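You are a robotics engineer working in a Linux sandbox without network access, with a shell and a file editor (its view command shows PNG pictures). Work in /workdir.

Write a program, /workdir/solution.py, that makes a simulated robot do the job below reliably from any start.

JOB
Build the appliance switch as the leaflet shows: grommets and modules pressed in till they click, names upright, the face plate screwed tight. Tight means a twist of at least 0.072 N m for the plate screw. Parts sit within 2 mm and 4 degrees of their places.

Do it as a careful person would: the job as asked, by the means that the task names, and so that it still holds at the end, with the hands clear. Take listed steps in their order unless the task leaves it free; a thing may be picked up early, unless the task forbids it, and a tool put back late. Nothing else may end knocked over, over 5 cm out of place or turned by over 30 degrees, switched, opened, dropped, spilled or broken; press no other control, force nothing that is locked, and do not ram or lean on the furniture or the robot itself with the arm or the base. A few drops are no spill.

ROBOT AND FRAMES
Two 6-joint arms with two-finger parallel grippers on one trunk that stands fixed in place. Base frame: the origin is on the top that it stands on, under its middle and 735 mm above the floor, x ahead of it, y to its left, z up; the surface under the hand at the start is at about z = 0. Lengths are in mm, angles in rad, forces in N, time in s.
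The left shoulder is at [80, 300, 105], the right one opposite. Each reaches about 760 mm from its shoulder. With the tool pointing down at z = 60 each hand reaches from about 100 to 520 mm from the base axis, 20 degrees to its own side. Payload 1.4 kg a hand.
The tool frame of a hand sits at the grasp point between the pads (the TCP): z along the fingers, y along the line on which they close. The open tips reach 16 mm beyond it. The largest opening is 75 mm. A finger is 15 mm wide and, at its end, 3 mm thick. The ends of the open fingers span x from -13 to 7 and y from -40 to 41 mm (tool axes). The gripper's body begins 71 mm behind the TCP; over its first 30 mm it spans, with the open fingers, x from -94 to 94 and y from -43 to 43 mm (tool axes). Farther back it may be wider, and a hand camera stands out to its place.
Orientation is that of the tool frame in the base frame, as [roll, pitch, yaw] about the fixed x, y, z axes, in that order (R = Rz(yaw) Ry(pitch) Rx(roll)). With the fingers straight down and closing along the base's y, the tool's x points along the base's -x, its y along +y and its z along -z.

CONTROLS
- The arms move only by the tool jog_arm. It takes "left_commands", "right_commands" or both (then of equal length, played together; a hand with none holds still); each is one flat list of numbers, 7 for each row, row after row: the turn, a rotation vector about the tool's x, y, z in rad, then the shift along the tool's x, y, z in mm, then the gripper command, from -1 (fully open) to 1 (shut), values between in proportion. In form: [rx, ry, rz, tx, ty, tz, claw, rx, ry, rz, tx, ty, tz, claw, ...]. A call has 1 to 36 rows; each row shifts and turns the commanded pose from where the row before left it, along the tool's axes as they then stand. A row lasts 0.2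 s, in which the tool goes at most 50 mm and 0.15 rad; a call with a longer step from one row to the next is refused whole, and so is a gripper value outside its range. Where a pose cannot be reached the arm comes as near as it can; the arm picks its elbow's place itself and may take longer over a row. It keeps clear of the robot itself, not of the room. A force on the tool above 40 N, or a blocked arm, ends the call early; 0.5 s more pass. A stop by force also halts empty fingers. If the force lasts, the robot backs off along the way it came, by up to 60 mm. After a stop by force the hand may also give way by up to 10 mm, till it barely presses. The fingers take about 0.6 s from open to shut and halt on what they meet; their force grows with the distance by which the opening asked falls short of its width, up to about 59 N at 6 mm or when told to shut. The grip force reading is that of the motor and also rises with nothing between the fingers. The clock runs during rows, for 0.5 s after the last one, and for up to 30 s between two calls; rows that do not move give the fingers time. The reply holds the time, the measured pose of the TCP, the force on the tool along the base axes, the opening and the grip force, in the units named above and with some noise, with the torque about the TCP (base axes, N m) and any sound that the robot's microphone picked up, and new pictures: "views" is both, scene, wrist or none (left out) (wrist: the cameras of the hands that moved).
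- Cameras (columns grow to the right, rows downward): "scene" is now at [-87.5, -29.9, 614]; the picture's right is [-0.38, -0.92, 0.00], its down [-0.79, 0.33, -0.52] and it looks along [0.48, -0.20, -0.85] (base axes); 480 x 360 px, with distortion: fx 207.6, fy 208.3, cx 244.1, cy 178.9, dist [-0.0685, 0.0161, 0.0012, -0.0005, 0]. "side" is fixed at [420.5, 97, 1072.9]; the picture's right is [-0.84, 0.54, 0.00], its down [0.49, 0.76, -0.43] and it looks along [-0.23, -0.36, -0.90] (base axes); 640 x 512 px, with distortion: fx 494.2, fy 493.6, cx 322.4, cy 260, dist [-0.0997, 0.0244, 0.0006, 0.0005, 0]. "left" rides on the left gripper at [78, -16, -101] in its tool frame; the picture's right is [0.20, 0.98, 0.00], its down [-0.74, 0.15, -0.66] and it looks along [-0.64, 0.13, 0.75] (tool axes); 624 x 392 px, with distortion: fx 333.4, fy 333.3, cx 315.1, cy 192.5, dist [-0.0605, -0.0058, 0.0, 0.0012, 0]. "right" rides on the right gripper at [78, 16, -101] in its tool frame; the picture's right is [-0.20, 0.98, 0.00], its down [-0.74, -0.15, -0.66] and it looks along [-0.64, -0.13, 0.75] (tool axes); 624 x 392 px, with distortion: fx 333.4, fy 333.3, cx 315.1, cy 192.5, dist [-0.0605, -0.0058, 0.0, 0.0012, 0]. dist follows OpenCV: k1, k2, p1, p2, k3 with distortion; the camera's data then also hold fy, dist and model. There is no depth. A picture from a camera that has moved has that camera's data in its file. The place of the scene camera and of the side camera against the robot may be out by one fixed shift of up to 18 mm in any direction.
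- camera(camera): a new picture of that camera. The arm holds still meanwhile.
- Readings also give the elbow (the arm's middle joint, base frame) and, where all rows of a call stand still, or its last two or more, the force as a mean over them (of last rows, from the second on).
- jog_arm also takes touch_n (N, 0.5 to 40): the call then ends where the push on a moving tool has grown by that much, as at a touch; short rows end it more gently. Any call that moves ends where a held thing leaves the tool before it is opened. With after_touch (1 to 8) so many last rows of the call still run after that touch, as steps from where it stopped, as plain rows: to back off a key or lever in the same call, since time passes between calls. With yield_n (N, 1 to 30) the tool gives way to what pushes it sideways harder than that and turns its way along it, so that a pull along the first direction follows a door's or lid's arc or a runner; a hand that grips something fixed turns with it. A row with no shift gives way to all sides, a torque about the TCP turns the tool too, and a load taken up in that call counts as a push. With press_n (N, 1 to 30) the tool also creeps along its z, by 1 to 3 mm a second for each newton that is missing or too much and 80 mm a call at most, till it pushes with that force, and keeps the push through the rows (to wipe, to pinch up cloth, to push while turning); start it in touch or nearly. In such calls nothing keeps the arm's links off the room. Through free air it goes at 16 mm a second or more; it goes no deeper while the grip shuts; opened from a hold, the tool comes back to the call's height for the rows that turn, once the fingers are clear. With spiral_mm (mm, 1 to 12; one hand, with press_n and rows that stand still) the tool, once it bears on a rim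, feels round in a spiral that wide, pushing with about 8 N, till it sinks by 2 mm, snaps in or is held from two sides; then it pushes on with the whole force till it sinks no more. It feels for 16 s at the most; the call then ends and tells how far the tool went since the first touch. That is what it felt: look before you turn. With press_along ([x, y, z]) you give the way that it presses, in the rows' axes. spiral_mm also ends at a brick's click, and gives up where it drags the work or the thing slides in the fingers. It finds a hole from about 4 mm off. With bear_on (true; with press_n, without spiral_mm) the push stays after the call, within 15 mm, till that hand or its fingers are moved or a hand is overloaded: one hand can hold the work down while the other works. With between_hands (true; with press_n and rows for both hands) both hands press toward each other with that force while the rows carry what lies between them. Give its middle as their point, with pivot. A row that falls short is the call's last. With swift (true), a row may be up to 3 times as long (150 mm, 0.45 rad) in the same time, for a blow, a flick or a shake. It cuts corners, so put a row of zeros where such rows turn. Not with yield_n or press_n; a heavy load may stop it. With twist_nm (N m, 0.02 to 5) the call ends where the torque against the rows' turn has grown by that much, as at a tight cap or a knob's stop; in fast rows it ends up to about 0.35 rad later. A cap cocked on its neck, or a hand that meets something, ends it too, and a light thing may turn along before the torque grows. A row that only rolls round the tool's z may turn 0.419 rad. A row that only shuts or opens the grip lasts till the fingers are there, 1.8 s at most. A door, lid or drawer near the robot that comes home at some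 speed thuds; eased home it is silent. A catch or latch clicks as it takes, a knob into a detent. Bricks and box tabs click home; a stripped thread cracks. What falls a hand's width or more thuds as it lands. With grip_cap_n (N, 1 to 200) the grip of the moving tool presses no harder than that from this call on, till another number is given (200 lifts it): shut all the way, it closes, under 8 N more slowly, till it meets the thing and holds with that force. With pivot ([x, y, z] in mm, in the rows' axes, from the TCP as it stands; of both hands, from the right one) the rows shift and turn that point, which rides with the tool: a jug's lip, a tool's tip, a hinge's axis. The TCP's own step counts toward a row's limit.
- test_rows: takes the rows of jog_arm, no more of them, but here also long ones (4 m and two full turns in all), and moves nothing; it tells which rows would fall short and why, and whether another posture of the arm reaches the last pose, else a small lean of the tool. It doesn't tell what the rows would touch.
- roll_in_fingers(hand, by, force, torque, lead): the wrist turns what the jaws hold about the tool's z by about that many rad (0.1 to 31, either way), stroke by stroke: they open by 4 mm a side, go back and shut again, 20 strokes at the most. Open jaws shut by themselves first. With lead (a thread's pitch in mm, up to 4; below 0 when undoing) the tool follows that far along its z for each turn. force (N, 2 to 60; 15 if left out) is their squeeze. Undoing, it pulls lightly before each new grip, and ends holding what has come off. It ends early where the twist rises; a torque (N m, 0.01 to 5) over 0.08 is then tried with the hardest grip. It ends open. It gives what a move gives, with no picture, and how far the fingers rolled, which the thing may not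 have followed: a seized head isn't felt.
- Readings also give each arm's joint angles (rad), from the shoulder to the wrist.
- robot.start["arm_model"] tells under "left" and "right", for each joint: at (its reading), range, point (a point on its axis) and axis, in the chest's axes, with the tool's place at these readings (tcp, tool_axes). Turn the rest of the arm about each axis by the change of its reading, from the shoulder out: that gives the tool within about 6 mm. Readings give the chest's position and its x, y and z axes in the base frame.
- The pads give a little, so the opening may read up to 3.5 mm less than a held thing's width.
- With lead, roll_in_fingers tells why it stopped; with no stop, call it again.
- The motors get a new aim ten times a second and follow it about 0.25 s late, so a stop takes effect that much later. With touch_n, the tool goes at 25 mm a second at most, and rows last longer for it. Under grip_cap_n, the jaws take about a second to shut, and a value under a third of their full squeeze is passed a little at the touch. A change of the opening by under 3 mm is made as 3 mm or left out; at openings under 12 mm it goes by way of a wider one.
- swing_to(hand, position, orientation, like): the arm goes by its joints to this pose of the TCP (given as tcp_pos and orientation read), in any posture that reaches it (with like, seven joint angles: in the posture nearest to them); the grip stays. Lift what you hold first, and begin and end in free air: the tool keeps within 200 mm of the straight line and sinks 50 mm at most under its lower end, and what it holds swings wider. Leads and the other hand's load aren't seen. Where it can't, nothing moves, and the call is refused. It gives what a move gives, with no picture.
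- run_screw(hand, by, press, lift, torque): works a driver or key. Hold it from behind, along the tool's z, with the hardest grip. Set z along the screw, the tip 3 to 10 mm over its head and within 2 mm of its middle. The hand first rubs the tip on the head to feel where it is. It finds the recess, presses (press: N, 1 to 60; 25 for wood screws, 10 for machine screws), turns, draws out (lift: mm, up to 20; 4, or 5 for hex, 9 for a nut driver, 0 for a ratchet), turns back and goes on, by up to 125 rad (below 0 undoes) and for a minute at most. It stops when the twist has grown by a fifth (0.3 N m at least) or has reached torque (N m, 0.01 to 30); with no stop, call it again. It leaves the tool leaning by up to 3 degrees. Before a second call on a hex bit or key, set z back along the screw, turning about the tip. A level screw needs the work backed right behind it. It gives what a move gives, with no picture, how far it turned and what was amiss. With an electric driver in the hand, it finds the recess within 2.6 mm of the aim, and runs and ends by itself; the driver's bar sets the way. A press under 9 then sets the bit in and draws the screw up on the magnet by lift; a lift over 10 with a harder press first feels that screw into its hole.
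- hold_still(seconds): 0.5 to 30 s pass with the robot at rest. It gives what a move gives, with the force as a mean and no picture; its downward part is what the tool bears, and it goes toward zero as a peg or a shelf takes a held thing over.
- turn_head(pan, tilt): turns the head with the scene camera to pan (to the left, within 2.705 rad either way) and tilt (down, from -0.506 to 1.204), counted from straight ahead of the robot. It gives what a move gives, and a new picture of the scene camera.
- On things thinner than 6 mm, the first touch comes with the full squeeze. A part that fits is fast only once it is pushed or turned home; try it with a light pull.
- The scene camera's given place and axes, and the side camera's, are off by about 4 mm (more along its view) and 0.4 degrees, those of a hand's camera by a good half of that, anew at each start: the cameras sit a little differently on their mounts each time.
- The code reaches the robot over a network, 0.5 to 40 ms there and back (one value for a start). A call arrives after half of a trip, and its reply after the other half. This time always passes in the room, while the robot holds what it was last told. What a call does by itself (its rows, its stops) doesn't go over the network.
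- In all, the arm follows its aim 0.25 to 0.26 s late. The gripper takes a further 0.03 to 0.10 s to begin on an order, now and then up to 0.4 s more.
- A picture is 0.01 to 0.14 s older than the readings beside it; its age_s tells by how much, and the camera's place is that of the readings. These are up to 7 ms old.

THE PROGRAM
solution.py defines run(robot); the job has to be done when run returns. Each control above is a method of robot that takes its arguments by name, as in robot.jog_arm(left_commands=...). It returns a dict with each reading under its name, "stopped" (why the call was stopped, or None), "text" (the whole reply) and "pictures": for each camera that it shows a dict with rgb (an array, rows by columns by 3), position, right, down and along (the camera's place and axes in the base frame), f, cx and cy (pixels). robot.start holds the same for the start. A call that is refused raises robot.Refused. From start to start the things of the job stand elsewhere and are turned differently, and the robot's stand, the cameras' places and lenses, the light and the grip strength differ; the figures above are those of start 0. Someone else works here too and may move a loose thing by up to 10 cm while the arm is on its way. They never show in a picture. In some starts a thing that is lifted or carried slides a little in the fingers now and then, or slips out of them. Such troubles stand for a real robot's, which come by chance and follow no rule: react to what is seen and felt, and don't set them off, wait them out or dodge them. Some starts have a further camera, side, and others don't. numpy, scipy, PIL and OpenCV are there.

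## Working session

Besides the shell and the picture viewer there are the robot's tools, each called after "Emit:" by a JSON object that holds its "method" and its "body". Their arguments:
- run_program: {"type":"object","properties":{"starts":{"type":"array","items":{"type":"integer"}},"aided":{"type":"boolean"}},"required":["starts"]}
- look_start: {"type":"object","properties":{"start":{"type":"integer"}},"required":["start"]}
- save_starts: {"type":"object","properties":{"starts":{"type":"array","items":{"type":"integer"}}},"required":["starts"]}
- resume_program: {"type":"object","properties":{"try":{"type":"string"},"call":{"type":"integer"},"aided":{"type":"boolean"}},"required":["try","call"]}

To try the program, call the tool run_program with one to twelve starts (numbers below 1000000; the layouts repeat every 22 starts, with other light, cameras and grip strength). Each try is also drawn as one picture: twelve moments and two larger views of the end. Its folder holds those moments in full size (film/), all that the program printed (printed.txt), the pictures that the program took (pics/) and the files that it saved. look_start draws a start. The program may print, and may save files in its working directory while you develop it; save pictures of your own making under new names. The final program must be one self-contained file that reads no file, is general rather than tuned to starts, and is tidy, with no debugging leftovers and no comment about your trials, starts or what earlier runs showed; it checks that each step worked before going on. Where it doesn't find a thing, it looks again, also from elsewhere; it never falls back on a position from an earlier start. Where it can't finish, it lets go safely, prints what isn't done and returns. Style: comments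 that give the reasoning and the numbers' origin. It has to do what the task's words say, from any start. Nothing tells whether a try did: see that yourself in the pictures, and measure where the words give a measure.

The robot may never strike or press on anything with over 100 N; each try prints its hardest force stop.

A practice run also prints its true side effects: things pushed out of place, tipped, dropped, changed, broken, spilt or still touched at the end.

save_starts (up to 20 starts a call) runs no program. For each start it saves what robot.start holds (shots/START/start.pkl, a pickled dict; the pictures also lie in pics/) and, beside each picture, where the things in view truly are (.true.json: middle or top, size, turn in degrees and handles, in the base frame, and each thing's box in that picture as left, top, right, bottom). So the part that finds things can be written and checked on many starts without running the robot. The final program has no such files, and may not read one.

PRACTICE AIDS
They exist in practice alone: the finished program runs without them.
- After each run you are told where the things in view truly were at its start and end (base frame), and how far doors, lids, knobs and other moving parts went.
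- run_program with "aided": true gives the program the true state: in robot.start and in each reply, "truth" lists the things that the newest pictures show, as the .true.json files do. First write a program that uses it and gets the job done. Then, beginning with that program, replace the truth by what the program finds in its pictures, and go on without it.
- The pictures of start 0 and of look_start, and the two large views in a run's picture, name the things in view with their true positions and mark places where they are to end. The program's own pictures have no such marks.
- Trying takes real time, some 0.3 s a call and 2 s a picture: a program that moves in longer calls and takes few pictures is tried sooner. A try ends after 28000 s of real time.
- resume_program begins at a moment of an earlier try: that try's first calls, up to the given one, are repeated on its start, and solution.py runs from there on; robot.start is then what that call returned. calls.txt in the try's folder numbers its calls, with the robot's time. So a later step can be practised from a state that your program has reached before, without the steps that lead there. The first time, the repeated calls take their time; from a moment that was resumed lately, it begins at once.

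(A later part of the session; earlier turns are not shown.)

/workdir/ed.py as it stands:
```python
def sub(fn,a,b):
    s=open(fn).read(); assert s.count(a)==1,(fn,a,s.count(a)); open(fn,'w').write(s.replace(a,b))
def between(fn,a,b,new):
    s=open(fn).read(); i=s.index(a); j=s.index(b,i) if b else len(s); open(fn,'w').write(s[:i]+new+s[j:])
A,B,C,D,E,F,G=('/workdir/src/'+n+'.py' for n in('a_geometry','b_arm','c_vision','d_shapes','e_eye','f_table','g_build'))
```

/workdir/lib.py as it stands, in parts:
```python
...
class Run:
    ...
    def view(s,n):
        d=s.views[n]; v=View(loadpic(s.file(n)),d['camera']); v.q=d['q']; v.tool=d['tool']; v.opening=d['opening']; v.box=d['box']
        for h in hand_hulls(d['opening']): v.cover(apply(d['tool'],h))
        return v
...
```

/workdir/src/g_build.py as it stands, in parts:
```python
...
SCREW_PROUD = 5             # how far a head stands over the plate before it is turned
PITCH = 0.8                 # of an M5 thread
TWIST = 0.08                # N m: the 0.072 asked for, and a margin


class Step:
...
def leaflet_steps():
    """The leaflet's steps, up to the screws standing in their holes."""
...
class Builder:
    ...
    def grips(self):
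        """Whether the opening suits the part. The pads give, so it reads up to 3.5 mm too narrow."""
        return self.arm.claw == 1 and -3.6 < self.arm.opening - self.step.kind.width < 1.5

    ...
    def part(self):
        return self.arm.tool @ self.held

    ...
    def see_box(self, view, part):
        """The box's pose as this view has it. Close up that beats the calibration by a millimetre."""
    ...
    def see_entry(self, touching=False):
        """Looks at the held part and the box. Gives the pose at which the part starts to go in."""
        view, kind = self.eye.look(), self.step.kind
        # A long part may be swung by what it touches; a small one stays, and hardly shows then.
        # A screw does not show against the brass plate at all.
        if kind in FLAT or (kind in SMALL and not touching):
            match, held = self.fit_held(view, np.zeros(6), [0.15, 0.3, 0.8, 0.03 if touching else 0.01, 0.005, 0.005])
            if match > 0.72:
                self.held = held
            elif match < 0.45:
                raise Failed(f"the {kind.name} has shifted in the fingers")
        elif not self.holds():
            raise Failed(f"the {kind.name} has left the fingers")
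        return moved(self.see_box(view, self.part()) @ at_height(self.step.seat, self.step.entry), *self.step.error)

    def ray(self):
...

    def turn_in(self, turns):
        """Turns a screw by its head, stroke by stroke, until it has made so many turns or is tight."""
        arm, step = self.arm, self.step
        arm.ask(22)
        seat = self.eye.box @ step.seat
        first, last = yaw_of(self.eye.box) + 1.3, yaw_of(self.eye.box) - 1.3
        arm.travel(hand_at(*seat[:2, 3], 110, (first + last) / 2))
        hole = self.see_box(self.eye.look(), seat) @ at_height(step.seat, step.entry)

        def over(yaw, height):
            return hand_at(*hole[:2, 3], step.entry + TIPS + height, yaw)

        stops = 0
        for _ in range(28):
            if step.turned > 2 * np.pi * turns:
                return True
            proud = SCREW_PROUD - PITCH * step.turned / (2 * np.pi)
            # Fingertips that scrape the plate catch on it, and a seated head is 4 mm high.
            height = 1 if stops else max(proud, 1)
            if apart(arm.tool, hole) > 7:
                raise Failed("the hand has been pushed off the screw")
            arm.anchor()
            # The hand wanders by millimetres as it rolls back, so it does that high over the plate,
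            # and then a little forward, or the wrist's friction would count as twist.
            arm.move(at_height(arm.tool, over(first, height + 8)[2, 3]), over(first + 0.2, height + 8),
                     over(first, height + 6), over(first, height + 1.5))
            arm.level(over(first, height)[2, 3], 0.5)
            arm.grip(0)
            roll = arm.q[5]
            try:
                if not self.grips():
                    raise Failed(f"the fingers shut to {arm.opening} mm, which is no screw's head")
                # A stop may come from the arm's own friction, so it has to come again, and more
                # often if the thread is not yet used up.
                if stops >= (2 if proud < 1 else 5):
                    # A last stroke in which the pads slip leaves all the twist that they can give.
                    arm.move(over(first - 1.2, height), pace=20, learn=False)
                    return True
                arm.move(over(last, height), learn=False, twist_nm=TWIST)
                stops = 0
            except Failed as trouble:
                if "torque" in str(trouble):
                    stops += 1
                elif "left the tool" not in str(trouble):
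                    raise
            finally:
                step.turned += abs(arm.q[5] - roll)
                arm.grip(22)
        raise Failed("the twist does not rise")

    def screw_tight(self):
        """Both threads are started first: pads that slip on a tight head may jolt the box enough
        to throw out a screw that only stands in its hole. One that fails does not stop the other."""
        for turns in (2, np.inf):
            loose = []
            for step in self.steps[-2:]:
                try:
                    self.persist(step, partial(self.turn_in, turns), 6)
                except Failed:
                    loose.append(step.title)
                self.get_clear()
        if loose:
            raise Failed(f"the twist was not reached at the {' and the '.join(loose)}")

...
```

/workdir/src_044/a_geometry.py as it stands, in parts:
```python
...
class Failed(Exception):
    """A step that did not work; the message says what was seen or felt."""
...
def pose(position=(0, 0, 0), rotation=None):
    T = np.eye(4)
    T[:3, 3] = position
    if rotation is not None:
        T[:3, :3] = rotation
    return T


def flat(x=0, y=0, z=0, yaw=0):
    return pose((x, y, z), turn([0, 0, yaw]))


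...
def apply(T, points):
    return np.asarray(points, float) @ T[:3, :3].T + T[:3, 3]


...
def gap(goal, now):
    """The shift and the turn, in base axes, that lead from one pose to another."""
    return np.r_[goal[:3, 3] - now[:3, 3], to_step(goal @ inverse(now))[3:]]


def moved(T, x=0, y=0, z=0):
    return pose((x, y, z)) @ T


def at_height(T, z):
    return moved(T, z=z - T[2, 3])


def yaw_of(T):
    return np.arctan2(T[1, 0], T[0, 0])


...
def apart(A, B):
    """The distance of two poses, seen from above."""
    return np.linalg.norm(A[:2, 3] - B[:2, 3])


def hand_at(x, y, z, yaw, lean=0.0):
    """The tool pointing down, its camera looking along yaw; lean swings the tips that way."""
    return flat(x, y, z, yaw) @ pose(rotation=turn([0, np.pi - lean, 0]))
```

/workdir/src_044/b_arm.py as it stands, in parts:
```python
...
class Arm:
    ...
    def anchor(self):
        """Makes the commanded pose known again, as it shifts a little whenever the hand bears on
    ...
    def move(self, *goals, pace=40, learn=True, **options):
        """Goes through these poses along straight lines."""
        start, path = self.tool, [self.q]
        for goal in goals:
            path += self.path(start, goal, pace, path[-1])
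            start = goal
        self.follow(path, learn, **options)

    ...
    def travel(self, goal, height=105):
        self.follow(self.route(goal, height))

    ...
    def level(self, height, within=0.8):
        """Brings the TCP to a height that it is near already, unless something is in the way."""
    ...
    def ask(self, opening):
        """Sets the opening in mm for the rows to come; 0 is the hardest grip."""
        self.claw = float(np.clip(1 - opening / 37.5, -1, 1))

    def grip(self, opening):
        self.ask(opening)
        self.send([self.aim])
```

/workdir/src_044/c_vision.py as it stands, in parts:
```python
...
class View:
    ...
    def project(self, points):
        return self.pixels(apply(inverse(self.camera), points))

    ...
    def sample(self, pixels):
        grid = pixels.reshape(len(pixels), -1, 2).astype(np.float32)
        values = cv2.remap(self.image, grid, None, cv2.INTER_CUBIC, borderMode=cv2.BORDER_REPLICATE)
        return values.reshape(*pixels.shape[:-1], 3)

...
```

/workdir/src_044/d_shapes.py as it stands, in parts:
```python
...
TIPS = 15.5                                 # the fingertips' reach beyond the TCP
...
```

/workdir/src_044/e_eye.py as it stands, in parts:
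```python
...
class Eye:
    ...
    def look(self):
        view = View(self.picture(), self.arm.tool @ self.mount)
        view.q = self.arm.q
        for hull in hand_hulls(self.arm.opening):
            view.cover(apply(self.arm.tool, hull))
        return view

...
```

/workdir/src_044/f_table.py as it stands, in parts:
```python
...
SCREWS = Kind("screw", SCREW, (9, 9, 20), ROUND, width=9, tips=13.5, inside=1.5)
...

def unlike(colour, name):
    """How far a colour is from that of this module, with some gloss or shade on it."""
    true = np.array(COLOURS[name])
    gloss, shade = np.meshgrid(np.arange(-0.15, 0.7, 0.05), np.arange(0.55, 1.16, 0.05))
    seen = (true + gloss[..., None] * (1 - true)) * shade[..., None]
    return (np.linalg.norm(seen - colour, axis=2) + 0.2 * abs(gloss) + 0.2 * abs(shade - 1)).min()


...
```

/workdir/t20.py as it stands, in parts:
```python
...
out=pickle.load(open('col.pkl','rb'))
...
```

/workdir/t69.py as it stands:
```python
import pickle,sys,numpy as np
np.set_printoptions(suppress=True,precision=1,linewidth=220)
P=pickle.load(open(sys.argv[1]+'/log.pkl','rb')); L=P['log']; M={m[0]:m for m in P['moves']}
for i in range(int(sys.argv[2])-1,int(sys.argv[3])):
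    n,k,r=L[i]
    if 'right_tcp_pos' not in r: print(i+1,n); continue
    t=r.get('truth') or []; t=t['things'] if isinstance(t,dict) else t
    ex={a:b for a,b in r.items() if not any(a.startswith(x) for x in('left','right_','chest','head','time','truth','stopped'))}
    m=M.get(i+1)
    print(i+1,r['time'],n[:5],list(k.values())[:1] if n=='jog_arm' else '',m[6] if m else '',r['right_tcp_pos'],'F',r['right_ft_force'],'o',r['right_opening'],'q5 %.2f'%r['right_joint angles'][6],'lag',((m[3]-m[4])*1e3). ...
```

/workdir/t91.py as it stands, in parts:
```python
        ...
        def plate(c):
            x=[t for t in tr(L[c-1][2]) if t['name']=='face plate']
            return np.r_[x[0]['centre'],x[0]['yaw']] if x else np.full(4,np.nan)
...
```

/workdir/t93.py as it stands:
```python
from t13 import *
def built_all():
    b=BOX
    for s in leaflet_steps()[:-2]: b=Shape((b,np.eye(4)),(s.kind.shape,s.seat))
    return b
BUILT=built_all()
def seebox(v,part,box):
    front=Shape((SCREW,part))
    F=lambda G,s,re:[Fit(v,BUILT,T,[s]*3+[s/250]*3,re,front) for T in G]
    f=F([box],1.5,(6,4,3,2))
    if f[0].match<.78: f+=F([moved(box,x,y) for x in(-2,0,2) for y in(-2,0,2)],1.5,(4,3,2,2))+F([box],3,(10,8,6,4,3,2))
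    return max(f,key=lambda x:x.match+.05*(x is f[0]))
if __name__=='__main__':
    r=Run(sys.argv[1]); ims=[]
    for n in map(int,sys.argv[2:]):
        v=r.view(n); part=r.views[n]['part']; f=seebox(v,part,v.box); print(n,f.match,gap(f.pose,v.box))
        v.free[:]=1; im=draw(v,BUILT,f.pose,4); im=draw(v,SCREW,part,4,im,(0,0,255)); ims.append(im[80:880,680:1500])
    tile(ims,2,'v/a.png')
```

```bash
cd /workdir && python3 - <<'E'
import pickle,numpy as np
np.set_printoptions(suppress=True,precision=2,linewidth=220)
R=pickle.load(open('expR.pkl','rb'))
e=np.array([x['P'][0,2]-68-x['h'] for x in R]); print('level err',np.percentile(e,[0,1,5,25,50,75,95,99,100]))
j=np.array([x['P'][1,2]-x['P'][0,2] for x in R if not x['nogrip']]); print('grip jump',np.percentile(j,[0,1,5,25,50,75,95,99,100]))
z=np.array([x['P'][0,2] for x in R]); bad=np.array([x['force'] or x['left'] or x['nogrip'] for x in R])
for lo in np.arange(66.5,71,.25):
    m=(z>=lo)&(z<lo+.25)
    if m.any(): print(lo,m.sum(),bad[m].sum(),'tq slip',np.percentile([x['tq'][2]*1e3 for x,k in zip(R,m) if k and x['mode']=='slip'] or [0],[10,50]),'twist stops',np.mean([x['twist'] for x,k in zip(R,m) if k and x['mode']=='twist'] or [0]).round(2))
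E
grep -B3 "shut to 0.0" runs/045_start1{10,21}/notes.txt | cut -c1-170; python3 t69.py runs/045_start118 1995 2000 | cut -c1-200
```

```text
level err [-2.37 -1.17 -0.5  -0.3  -0.07  0.26  0.5   1.34  2.1 ]
grip jump [-1.93 -1.25 -0.94 -0.33 -0.07  0.1   0.6   0.96  1.71]
67.25 1 0 tq slip [0. 0.] twist stops 1.0
67.5 16 0 tq slip [137. 180.] twist stops 1.0
67.75 61 0 tq slip [121. 195.] twist stops 1.0
68.0 69 0 tq slip [110. 165.] twist stops 0.83
68.25 40 0 tq slip [ 80. 150.] twist stops 0.72
68.5 102 0 tq slip [110. 160.] twist stops 0.9
68.75 53 1 tq slip [106. 180.] twist stops 0.92
69.0 50 4 tq slip [120. 170.] twist stops 0.7
69.25 112 11 tq slip [ 60. 160.] twist stops 0.7
69.5 79 11 tq slip [ 53. 140.] twist stops 0.51
69.75 65 18 tq slip [ -2. 140.] twist stops 0.5
70.0 62 27 tq slip [  3. 115.] twist stops 0.18
70.25 22 9 tq slip [-20.  90.] twist stops 0.56
70.5 5 4 tq slip [-34. -10.] twist stops 0.33
70.75 4 4 tq slip [-6. 10.] twist stops 0.0
runs/045_start110/notes.txt-[620 v152 1073s]   see_box [0.83] [-2.1 -1.2  1.2 -1.8  5.7  2.4]
runs/045_start110/notes.txt-[626 v152 1093s]   send stroke 7.40 59.00 lag 9 [ 354.8 -354.8   88.4]
runs/045_start110/notes.txt-[634 v152 1119s]   send stroke 7.20 58.90 lag 8 [ 354.8 -355.6   87.9]
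runs/045_start110/notes.txt:[645 v152 1137s]   !! turn_in the fingers shut to 0.0 mm, which is no screw's head
runs/045_start110/notes.txt-[650 v153 1144s]   see_box [0.82] [-1.8 -1.   0.9 -1.7  5.5 -3. ]
runs/045_start110/notes.txt-[657 v153 1166s]   send stroke 7.40 59.90 lag 14 [ 354.6 -355.    87.9]
runs/045_start110/notes.txt-[665 v153 1191s]   send stroke 7.40 58.50 lag 10 [ 354.5 -355.    87.7]
runs/045_start110/notes.txt:[676 v153 1208s]   !! turn_in the fingers shut to 0.0 mm, which is no screw's head
--
runs/045_start121/notes.txt-[907 v165 1823s]   send stroke 7.30 56.70 lag 10 [ 356.4 -356.6   84.6]
runs/045_start121/notes.txt-[918 v165 1852s]   send stroke 7.30 57.30 lag 13 [ 356.4 -356.5   84.5]
runs/045_start121/notes.txt-[926 v165 1874s]   !! send stopped in row 17 (right hand): the torque grew by the amount asked; the commanded pose is now the measured one
runs/045_start121/notes.txt:[936 v165 1888s]   !! turn_in the fingers shut to 0.0 mm, which is no screw's head
1995 camera
1996 4361.7 jog_a [] 3 [328.8, -346.2, 100.8] F [2.9, 0.9, -0.6] o 7.7 q5 0.05 lag [  6   8  36 104  -7   3] [([351.0, -244.0, 71.0], 81), ([338.0, -347.0, 78.0], 5)]  {"right joints allow a turn abou
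1997 4362.9 jog_a [] 3 [327.9, -345.6, 111.4] F [1.7, -0.5, -3.3] o 7.7 q5 0.05 lag [  6   8  36 104  -7   3] [([351.0, -244.0, 71.0], 81), ([336.0, -347.0, 89.0], 5)]  {"right joints allow a turn abo
1998 4363.8 jog_a [] 3 [326.7, -345.2, 112.5] F [1.6, -0.2, -4.1] o 7.7 q5 0.05 lag [  6   8  36 104  -7   3] [([351.0, -244.0, 71.0], 81), ([335.0, -347.0, 90.0], 5)]  {"right joints allow a turn abo
1999 4364.5 swing  12 [326.3, -345.2, 112.7] F [0.1, -0.5, -0.3] o 7.7 q5 0.05 lag [  7 -13   9  20   4   3] [([351.0, -244.0, 71.0], 81), ([335.0, -347.0, 90.0], 5)]  
2000 4365.3 swing  3 [326.3, -345.2, 112.7] F [0.4, 0.5, -1.2] o 7.7 q5 0.05 lag [  5 -11 -15  15   2   2] [([351.0, -244.0, 71.0], 81), ([335.0, -347.0, 90.0], 5)]  
```

```bash
cd /workdir && grep -n "passed its limit" runs/03[3-9]_*/notes.txt | sed -E 's/\(right hand\): the force on the tool passed its limit//' | cut -c1-110; grep -n "def tighten" -A48 src_036/g_build.py | grep -n "height\|move\|level\|grip" | cut -c1-170
```

```text
runs/034_start72/notes.txt:583:[1138 v237 2227s]   !! send stopped in row 27  at 40 N (the readings are from a
runs/034_start73/notes.txt:671:[1127 v280 1983s]   !! send stopped in row 3  at 125 N (the readings are from a
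runs/034_start77/notes.txt:382:[653 v161 1062s]   !! send stopped in row 33  at 72 N (the readings are from af
runs/037_start87/notes.txt:422:[843 v185 1530s]   !! send stopped in row 25  at 59 N (the readings are from af
runs/037_start87/notes.txt:424:[865 v186 1570s]   !! send stopped in row 1  at 107 N (the readings are from af
9:529-        hole = (self.see_box(self.eye.look(), seat) @ at_height(step.seat, step.entry))[:3, 3]
11:531-        def over(yaw, height):
12:532-            return hand_at(*hole[:2], hole[2] + TIPS + height, yaw)
14:534-        # The head is only 4 mm high, so the plate's height is taken by touch.
15:535-        arm.move(over(first, 12))
17:537-        arm.level(over(first, 2)[2, 3])
28:548-            height = 0.7 if stops else max(proud - 2, 0.7)
34:554-            arm.move(moved(arm.tool, z=8), over(first + 0.2, height + 8), over(first, height + 6),
35:555-                     over(first, height + 1))
36:556-            arm.level(over(first, height)[2, 3], 0.5)
37:557-            arm.grip(0)
40:560-                if not self.grips():
46:566-                    arm.move(over(first - 1.2, height), pace=20, learn=False)
48:568-                arm.move(over(last, height - 0.3), learn=False, twist_nm=TWIST)
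```

```bash
cd /workdir && sed -n 414,425p runs/037_start87/notes.txt | cut -c1-150; python3 t69.py runs/037_start87 838 845 | cut -c1-150;  python3 t69.py runs/037_start87 859 866 | cut -c1-150; echo; sed -n 667,671p runs/034_start73/notes.txt | cut -c1-120; python3 t69.py runs/034_start73 1123 1128 | cut -c1-150; echo; sed -n 379,382p runs/034_start77/notes.txt | cut -c1-120; python3 t69.py runs/034_start77 650 654 | cut -c1-150; grep "force stops" -r runs/037_*/printed.txt | head -3
```

```text
[775 v185 1309s]   send stroke 7.70 55.00 lag 13 [ 349.9 -240.3   86.7]
[783 v185 1336s]   send stroke 7.70 54.80 lag 12 [ 349.8 -240.2   86.3]
[790 v185 1362s]   send stroke 7.70 55.10 lag 15 [ 349.9 -240.2   85.5]
[799 v185 1391s]   send stroke 7.70 54.70 lag 15 [ 349.9 -240.4   85.4]
[807 v185 1418s]   send stroke 7.70 55.40 lag 15 [ 349.3 -239.4   84.4]
[818 v185 1449s]   send stroke 7.70 54.70 lag 15 [ 349.4 -238.8   84.1]
[829 v185 1481s]   send stroke 7.70 55.00 lag 17 [ 348.9 -238.6   84.9]
[836 v185 1507s]   send stroke 7.70 54.60 lag 10 [ 349.4 -239.1   83.7]
[843 v185 1530s]   !! send stopped in row 25 (right hand): the force on the tool passed its limit at 59 N (the readings are from after the stop); the 
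[849 v186 1537s]   see_box [0.45, 0.52, 0.79, 0.52, 0.42] [-0.3  4.9  0.5  1.9  1.   8.9]
[865 v186 1570s]   !! send stopped in row 1 (right hand): the force on the tool passed its limit at 107 N (the readings are from after the stop); the 
[870 v187 1577s]   see_box [0.81] [ -1.    1.3   0.4   6.4   0.3 -14.2]
838 1508.6 swing   [356.5, -234.8, 85.4] F [0.6, -0.6, -0.2] o 21.8 q5 1.34 lag  [([354.0, -234.0, 64.0], 0), ([354.0, -355.0, 67.0], 0)]  
839 1516.3 jog_a []  [351.8, -233.1, 92.0] F [4.0, 1.2, 0.7] o 21.8 q5 -1.28 lag  [([354.0, -234.0, 64.0], 0), ([354.0, -355.0, 67.0], 0)]  {"right jo
840 1518.8 jog_a [] 46 [351.8, -233.6, 86.0] F [0.2, 1.1, 2.6] o 21.8 q5 -1.17 lag [  2   9   7 -11  -1  10] [([354.0, -234.0, 64.0], 0), ([354.0, -35
841 1519.8 jog_a [] 2 [350.6, -233.0, 83.7] F [-0.4, -0.7, 1.5] o 21.8 q5 -1.17 lag [ -1   9   4 -10  -2   6] [([354.0, -234.0, 64.0], 0), ([354.0, -3
842 1520.7 jog_a [] 1 [351.9, -232.8, 83.4] F [0.1, -0.6, 2.3] o 7.7 q5 -1.17 lag [-1  9  2 -3 -3  5] [([354.0, -234.0, 64.0], 0), ([354.0, -355.0, 67
843 1530.2 jog_a [0.08] 35 [354.1, -230.1, 86.6] F [-1.2, 0.9, 0.1] o 7.3 q5 0.80 lag [0 0 0 0 0 0] [([354.0, -231.0, 64.0], 0), ([354.0, -351.0, 67.0
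844 1531.1 jog_a [] 1 [354.5, -230.8, 87.1] F [-2.1, -0.4, 0.6] o 22.2 q5 0.80 lag [-1  0  3 -2 -6  0] [([354.0, -231.0, 64.0], 0), ([354.0, -351.0, 6
845 1532.2 jog_a [] 3 [355.9, -230.9, 97.2] F [-3.3, 0.5, -4.2] o 22.2 q5 0.80 lag [  0 -14 -12  15  -5   2] [([354.0, -231.0, 64.0], 0), ([354.0, -35
859 1563.0 jog_a [] 3 [351.3, -230.1, 82.7] F [-3.8, -1.6, 1.4] o 22.2 q5 -1.16 lag [  6  12   9  -8 -14   0] [([354.0, -231.0, 64.0], 0), ([354.0, -3
860 1563.9 jog_a [] 2 [351.8, -230.7, 83.2] F [-1.4, 0.0, -0.1] o 22.2 q5 -1.16 lag [ 3  1 -2  0 -5  0] [([354.0, -231.0, 64.0], 0), ([354.0, -351.0, 
861 1564.6 swing   [351.8, -230.7, 83.4] F [0.8, 0.1, 1.0] o 22.2 q5 -1.16 lag  [([354.0, -231.0, 64.0], 0), ([354.0, -351.0, 67.0], 0)]  {'stops so f
862 1567.6 jog_a [] 12 [352.4, -228.9, 86.1] F [0.8, 0.8, 1.2] o 22.2 q5 -1.16 lag [ -4   8  11 -12  -8   8] [([354.0, -231.0, 64.0], 0), ([354.0, -35
863 1568.5 jog_a [] 2 [352.2, -228.8, 83.0] F [-3.4, 0.2, 2.6] o 22.2 q5 -1.16 lag [-3  9  7 -7 -7  7] [([354.0, -231.0, 64.0], 0), ([354.0, -351.0, 6
864 1569.4 jog_a [] 2 [352.4, -228.9, 83.5] F [1.8, 0.9, 0.5] o 22.2 q5 -1.16 lag [ -3 -16   9  -9  -7   7] [([354.0, -231.0, 64.0], 0), ([354.0, -351
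865 1570.0 jog_a [] 1 [361.8, -218.0, 97.6] F [0.6, -0.4, 2.4] o 22.0 q5 -1.17 lag [0 0 0 0 0 0] [([354.0, -229.0, 64.0], 0), ([353.0, -349.0, 67.0], 
866 1571.2 jog_a [] 3 [357.7, -220.2, 106.7] F [-3.5, -1.2, -2.5] o 0.0 q5 -1.17 lag [  0 -14 -16  -5  -2   0] [([354.0, -229.0, 64.0], 0), ([353.0, -

[1096 v280 1891s]   send stroke 7.80 55.40 lag 13 [ 362.1 -234.9   84.1]
[1106 v280 1922s]   send stroke 7.80 54.80 lag 9 [ 361.8 -234.2   84.5]
[1115 v280 1949s]   send stroke 7.80 55.20 lag 8 [ 362.  -234.5   84. ]
[1123 v280 1972s]   send stroke 7.80 54.80 lag 12 [ 362.  -234.5   83.3]
[1127 v280 1983s]   !! send stopped in row 3 (right hand): the force on the tool passed its limit at 125 N (the readings
1123 1971.9 jog_a [0.08] 35 [356.0, -236.9, 83.5] F [2.9, 0.3, 2.2] o 7.8 q5 1.31 lag [  0  -3  11  -3 -19  17] [([355.0, -234.0, 64.0], 0), ([355.0, 
1124 1973.3 jog_a [] 1 [355.8, -236.4, 83.5] F [-1.0, -0.2, -1.4] o 21.6 q5 1.31 lag [ -3  -3  11  -5 -22  17] [([355.0, -234.0, 64.0], 0), ([355.0, -
1125 1974.0 swing   [355.9, -236.7, 83.4] F [1.0, -0.2, 0.2] o 21.6 q5 1.31 lag  [([355.0, -234.0, 64.0], 0), ([355.0, -355.0, 67.0], 0)]  
1126 1981.8 jog_a []  [357.3, -233.9, 83.9] F [4.8, 1.6, 1.1] o 21.6 q5 -1.38 lag  [([355.0, -234.0, 64.0], 0), ([355.0, -355.0, 67.0], 0)]  {"right j
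1127 1982.9 jog_a [] 42 [362.7, -225.4, 92.8] F [-0.8, 1.1, 1.2] o 21.6 q5 -1.39 lag [0 0 0 0 0 0] [([355.0, -230.0, 64.0], 0), ([353.0, -351.0, 67.0]
1128 1984.0 jog_a [] 3 [358.7, -227.2, 101.4] F [-2.2, 0.1, -1.8] o 21.6 q5 -1.39 lag [  0  -9 -15   0   0   0] [([355.0, -230.0, 64.0], 0), ([353.0, 

[638 v161 1008s]   send stroke 7.80 56.90 lag 4 [ 358.9 -234.    83.1]
[644 v161 1029s]   send stroke 7.80 56.70 lag 8 [ 359.8 -235.9   82.8]
[650 v161 1053s]   send stroke 7.80 56.90 lag 15 [ 359.5 -235.7   83.1]
[653 v161 1062s]   !! send stopped in row 33 (right hand): the force on the tool passed its limit at 72 N (the readings 
650 1052.9 jog_a [0.08] 35 [354.0, -233.1, 85.2] F [5.3, 0.3, 2.6] o 7.8 q5 1.26 lag [ -3  -9  18 -11  -4  16] [([355.0, -233.0, 64.0], 0), ([354.0, -
651 1054.7 jog_a [] 1 [353.8, -232.8, 85.2] F [-0.3, -0.4, 0.7] o 21.7 q5 1.26 lag [ -5  -9  19 -12  -4  17] [([355.0, -233.0, 64.0], 0), ([354.0, -35
652 1055.4 swing   [353.5, -232.1, 85.1] F [5.2, -0.9, 2.2] o 21.7 q5 1.26 lag  [([355.0, -233.0, 64.0], 0), ([354.0, -354.0, 67.0], 0)]  
653 1062.4 jog_a [] 42 [362.8, -224.5, 87.6] F [0.2, -0.1, 2.4] o 21.7 q5 -1.19 lag [0 0 0 0 0 0] [([355.0, -232.0, 64.0], 0), ([354.0, -353.0, 67.0],
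654 1063.5 jog_a [] 3 [356.4, -227.6, 94.7] F [-2.5, 0.6, -1.5] o 21.7 q5 -1.19 lag [  2 -11 -21  -3   0   0] [([355.0, -232.0, 64.0], 0), ([354.0, -3
```

```bash
cd /workdir && python3 - <<'E'
from ed import *
between(G,'    def turn_in(self, turns):','    def screw_tight(self):','''    def turn_in(self, turns):
        """Turns a screw by its head, stroke by stroke, until it has made so many turns or is tight."""
        arm, step = self.arm, self.step
        arm.ask(STROKE_OPENING)
        seat = self.eye.box @ step.seat
        first, last = yaw_of(self.eye.box) + 1.3, yaw_of(self.eye.box) - 1.3
        arm.travel(hand_at(*seat[:2, 3], 110, (first + last) / 2))
        hole = self.see_box(self.eye.look(), seat) @ at_height(step.seat, step.entry)

        def over(yaw, height):
            return hand_at(*hole[:2, 3], step.entry + TIPS + height, yaw)

        stops, leeway = 0, 0.6
        for _ in range(32):
            if step.turned > 2 * np.pi * turns:
                return True
            proud = SCREW_PROUD - PITCH * step.turned / (2 * np.pi)
            # The pads pop off a head unless they cover 3 of its 4 mm, and must not scrape the plate.
            height = 0.3 if stops else max(proud - 0.7, 0.3)
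            if apart(arm.tool, hole) > 7:
                raise Failed("the hand has been pushed off the screw")
            arm.anchor()
            # The hand wanders by millimetres as it rolls back, so it does that high over the plate,
            # and then a little forward, or the wrist's friction would count as twist.
            arm.move(at_height(arm.tool, over(first, height + 8)[2, 3]), over(first + 0.2, height + 8),
                     over(first, height + 6), over(first, height + 1.5))
            arm.level(over(first, height)[2, 3], 0.5)
            if gap(arm.tool, over(first, height))[2] > leeway:
                leeway += 0.2                       # it may be the plate that keeps the hand up
                continue
            arm.grip(0)
            roll = arm.q[5]
            try:
                if not self.grips():
                    raise Failed(f"the fingers shut to {arm.opening} mm, which is no screw's head")
                # A stop may come from the arm's own friction, so it has to come again, and more
                # often if the thread is not yet used up.
                if stops >= (2 if proud < 1 else 5):
                    # A last stroke in which the pads slip leaves all the twist that they can give.
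                    arm.move(over(first - 1.2, height), pace=20, learn=False)
                    return True
                arm.move(over(last, height), learn=False, twist_nm=TWIST)
                stops = 0
            except Failed as trouble:
                if "torque" in str(trouble):
                    stops += 1
                elif "left the tool" not in str(trouble):
                    raise
            finally:
                step.turned += abs(arm.q[5] - roll)
                arm.grip(STROKE_OPENING)
        raise Failed("the twist does not rise")

''')
sub(G,'''TWIST = 0.08                # N m: the 0.072 asked for, and a margin
''','''TWIST = 0.08                # N m: the 0.072 asked for, and a margin
STROKE_OPENING = 16         # any wider, and the 3 mm tips may catch on the plate's edges, 12 mm from a screw
''')
sub(G,'''        return moved(self.see_box(view, self.part()) @ at_height(self.step.seat, self.step.entry), *self.step.error)
''','''        entry = self.see_box(view, self.part()) @ at_height(self.step.seat, self.step.entry)
        if kind is SCREWS and not touching:
            # Along the line of sight the hole tells more than the box's edges do. Across it, the
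            # plate may sit off the post below, so the screw is aimed between the two.
            across, along = hole_offset(view, entry)
            entry = entry @ pose((across / 2, along - 0.3, 0))
        return moved(entry, *self.step.error)
''')
sub(F,'''def unlike(colour, name):''','''def hole_offset(view, T):
    """Where a hole of the plate shows as a dark disc, in the plane of T and within 4 mm; else zero."""
    steps = np.arange(-8, 8.1, 0.25)
    near = steps[16:-16]
    light = view.sample(view.project(apply(T, np.stack(np.broadcast_arrays(steps[:, None], steps, 0), -1)))).sum(2)
    disc = np.clip(np.hypot(near[:, None], near) - 2.7, -0.5, 0.5).astype(np.float32)
    scores = cv2.matchTemplate(light, disc, cv2.TM_CCOEFF_NORMED)
    return near[np.argwhere(scores == scores.max())[0]] * (scores.max() > 0.7)


def unlike(colour, name):''')
E
sed -n '/^def gap/,/^$/p' src/a_geometry.py; cat > t95.py <<'E'
from t93 import *
R=pickle.load(open('hole.pkl','rb')); runs={d[-3:]:d for d in glob.glob('runs/039_*')+glob.glob('runs/045_*')}; out=[];cache={}
_m=cv2.matchTemplate; SC=[]
def mt(*a): r=_m(*a); SC.append(r.max()); return r
cv2.matchTemplate=mt
for x in R:
    if x['run'] not in cache: cache={x['run']:Run(runs[x['run']])}
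    r=cache[x['run']]; v=r.view(x['n']); step=leaflet_steps()[-2+(x['title'][0]=='r')]
    e=flat(*(x['model']+[0,0,.3]),yaw_of(v.box@step.seat)); a,b=hole_offset(v,e); s=SC[-1]
    e2=e@pose((a/2,b-.3,0)); hole_offset(v,moved(e,0,-9*np.sign(step.seat[1,3])))
    out.append(np.r_[s,SC[-1],(e@pose((a,b,0))-e)[:2,3]-x['d'][:2]-.3*x['ray'][:2],(e2-e)[:2,3]])
print(np.percentile(out,[0,5,25,50,75,95,100],axis=0))
E
python3 t95.py
```

```text
def gap(goal, now):
    """The shift and the turn, in base axes, that lead from one pose to another."""
    return np.r_[goal[:3, 3] - now[:3, 3], to_step(goal @ inverse(now))[3:]]

[[ 0.92  0.06 -0.23 -0.22 -2.47 -0.21]
 [ 0.94  0.07 -0.18 -0.15 -2.45 -0.15]
 [ 0.96  0.11  0.   -0.07 -1.12  0.06]
 [ 0.97  0.2   0.02 -0.05 -0.83  0.25]
 [ 0.98  0.26  0.06 -0.01 -0.48  0.46]
 [ 0.98  0.34  0.19  0.19 -0.24  0.68]
 [ 0.99  0.4   0.33  0.22  0.05  0.68]]
```

```bash
cd /workdir && ls && cat mk.sh && wc -l src/*.py && ls runs | tail -15
```

```text
D1.pkl
an1.py
an2.py
an3.py
an4.py
an5.py
an6.py
an7.py
an8.py
ba0.py
boxfit.py
cal0.pkl
col.pkl
crop.py
dev.py
dev2.py
dev3.py
dev4.py
dev5.py
dev6.py
dev7.py
ed.py
ex1.py
ex10.py
ex11.py
ex2.py
ex3.py
ex4.py
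ex5.py
ex6.py
ex7.py
ex8.py
ex9.py
ex_lib.py
excal.py
expR.pkl
flex.pkl
geo.py
grom.pkl
held.pkl
hole.pkl
kin.py
lib.py
mk.sh
mont.py
o1.txt
o2.txt
pics
runs
sh.py
shots
solution.py
src
src_024
src_028
src_031
src_036
src_039
src_044
start0
summ.py
t1.py
t10.py
t11.py
t12.py
t13.py
t14.py
t15.py
t16.py
t17.py
t18.py
t19.py
t2.py
t20.py
t21.py
t22.py
t23.py
t3.py
t30.py
t31.py
t32.py
t33.py
t34.py
t35.py
t36.py
t37.py
t38.py
t39.py
t4.py
t40.py
t41.py
t42.py
t43.py
t44.py
t45.py
t46.py
t47.py
t48.py
t49.py
t5.py
t50.py
t51.py
t52.py
t6.py
t60.py
t61.py
t62.py
t63.py
t64.py
t65.py
t66.py
t67.py
t68.py
t69.py
t7.py
t70.py
t71.py
t72.py
t8.py
t80.py
t81.py
t82.py
t83.py
t84.py
t85.py
t86.py
t87.py
t9.py
t90.py
t91.py
t92.py
t93.py
t94.py
t95.py
v
vis0.py
#!/bin/bash
cd /workdir; rm -f resume.txt; [ -n "$1" ] && echo "$1" > resume.txt
cat src/*.py dev.py dev2.py > solution.py; python3 -c "exec(open('/workdir/solution.py').read())" && python3 -m pyflakes <(cat src/*.py) 2>/dev/null; date
   88 src/a_geometry.py
  312 src/b_arm.py
  209 src/c_vision.py
  160 src/d_shapes.py
  168 src/e_eye.py
  295 src/f_table.py
  637 src/g_build.py
 1869 total
044_start116
044_start117
044_start118
044_start119
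045_start108
045_start110
045_start111
045_start114
045_start115
045_start117
045_start118
045_start120
045_start121
045_start122
045_start123
```

```bash
cd /workdir && diff -u <(cat src_044/*.py) <(cat src/*.py)
```

```text
--- /dev/fd/63	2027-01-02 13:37:58.737668004 +0000
+++ /dev/fd/62	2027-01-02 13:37:58.737668004 +0000
@@ -1022,6 +1022,16 @@
     return (name - rocker) / max(name, rocker, 0.05)
 
 
+def hole_offset(view, T):
+    """Where a hole of the plate shows as a dark disc, in the plane of T and within 4 mm; else zero."""
+    steps = np.arange(-8, 8.1, 0.25)
+    near = steps[16:-16]
+    light = view.sample(view.project(apply(T, np.stack(np.broadcast_arrays(steps[:, None], steps, 0), -1)))).sum(2)
+    disc = np.clip(np.hypot(near[:, None], near) - 2.7, -0.5, 0.5).astype(np.float32)
+    scores = cv2.matchTemplate(light, disc, cv2.TM_CCOEFF_NORMED)
+    return near[np.argwhere(scores == scores.max())[0]] * (scores.max() > 0.7)
+
+
 def unlike(colour, name):
     """How far a colour is from that of this module, with some gloss or shade on it."""
     true = np.array(COLOURS[name])
@@ -1231,6 +1241,7 @@
 SCREW_PROUD = 5             # how far a head stands over the plate before it is turned
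 PITCH = 0.8                 # of an M5 thread
 TWIST = 0.08                # N m: the 0.072 asked for, and a margin
+STROKE_OPENING = 16         # any wider, and the 3 mm tips may catch on the plate's edges, 12 mm from a screw
 
 
 class Step:
@@ -1608,7 +1619,13 @@
                 raise Failed(f"the {kind.name} has shifted in the fingers")
         elif not self.holds():
             raise Failed(f"the {kind.name} has left the fingers")
-        return moved(self.see_box(view, self.part()) @ at_height(self.step.seat, self.step.entry), *self.step.error)
+        entry = self.see_box(view, self.part()) @ at_height(self.step.seat, self.step.entry)
+        if kind is SCREWS and not touching:
+            # Along the line of sight the hole tells more than the box's edges do. Across it, the
+            # plate may sit off the post below, so the screw is aimed between the two.
+            across, along = hole_offset(view, entry)
+            entry = entry @ pose((across / 2, along - 0.3, 0))
+        return moved(entry, *self.step.error)
 
     def ray(self):
         """The line of sight to the held part, scaled to a height of 1."""
@@ -1757,10 +1774,10 @@
 
     # ----- tightening -----
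 
-    def tighten(self):
-        """Turns a screw in by its head, stroke by stroke, until the twist is reached."""
+    def turn_in(self, turns):
+        """Turns a screw by its head, stroke by stroke, until it has made so many turns or is tight."""
         arm, step = self.arm, self.step
-        arm.ask(22)
+        arm.ask(STROKE_OPENING)
         seat = self.eye.box @ step.seat
         first, last = yaw_of(self.eye.box) + 1.3, yaw_of(self.eye.box) - 1.3
         arm.travel(hand_at(*seat[:2, 3], 110, (first + last) / 2))
@@ -1769,11 +1786,13 @@
         def over(yaw, height):
             return hand_at(*hole[:2, 3], step.entry + TIPS + height, yaw)
 
-        stops = 0
-        for _ in range(28):
+        stops, leeway = 0, 0.6
+        for _ in range(32):
+            if step.turned > 2 * np.pi * turns:
+                return True
             proud = SCREW_PROUD - PITCH * step.turned / (2 * np.pi)
-            # Fingertips that scrape the plate catch on it, and a seated head is 4 mm high.
-            height = 1 if stops else max(proud, 1)
+            # The pads pop off a head unless they cover 3 of its 4 mm, and must not scrape the plate.
+            height = 0.3 if stops else max(proud - 0.7, 0.3)
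             if apart(arm.tool, hole) > 7:
                 raise Failed("the hand has been pushed off the screw")
             arm.anchor()
@@ -1782,6 +1801,9 @@
             arm.move(at_height(arm.tool, over(first, height + 8)[2, 3]), over(first + 0.2, height + 8),
                      over(first, height + 6), over(first, height + 1.5))
             arm.level(over(first, height)[2, 3], 0.5)
+            if gap(arm.tool, over(first, height))[2] > leeway:
+                leeway += 0.2                       # it may be the plate that keeps the hand up
+                continue
             arm.grip(0)
             roll = arm.q[5]
             try:
@@ -1802,18 +1824,20 @@
                     raise
             finally:
                 step.turned += abs(arm.q[5] - roll)
-                arm.grip(22)
+                arm.grip(STROKE_OPENING)
         raise Failed("the twist does not rise")
 
     def screw_tight(self):
-        """A screw that fails does not keep the other from being tightened."""
-        loose = []
-        for step in self.steps[-2:]:
-            try:
-                self.persist(step, self.tighten, 6)
-            except Failed:
-                loose.append(step.title)
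-            self.get_clear()
+        """Both threads are started first: pads that slip on a tight head may jolt the box enough
+        to throw out a screw that only stands in its hole. One that fails does not stop the other."""
+        for turns in (2, np.inf):
+            loose = []
+            for step in self.steps[-2:]:
+                try:
+                    self.persist(step, partial(self.turn_in, turns), 6)
+                except Failed:
+                    loose.append(step.title)
+                self.get_clear()
         if loose:
             raise Failed(f"the twist was not reached at the {' and the '.join(loose)}")
 
```

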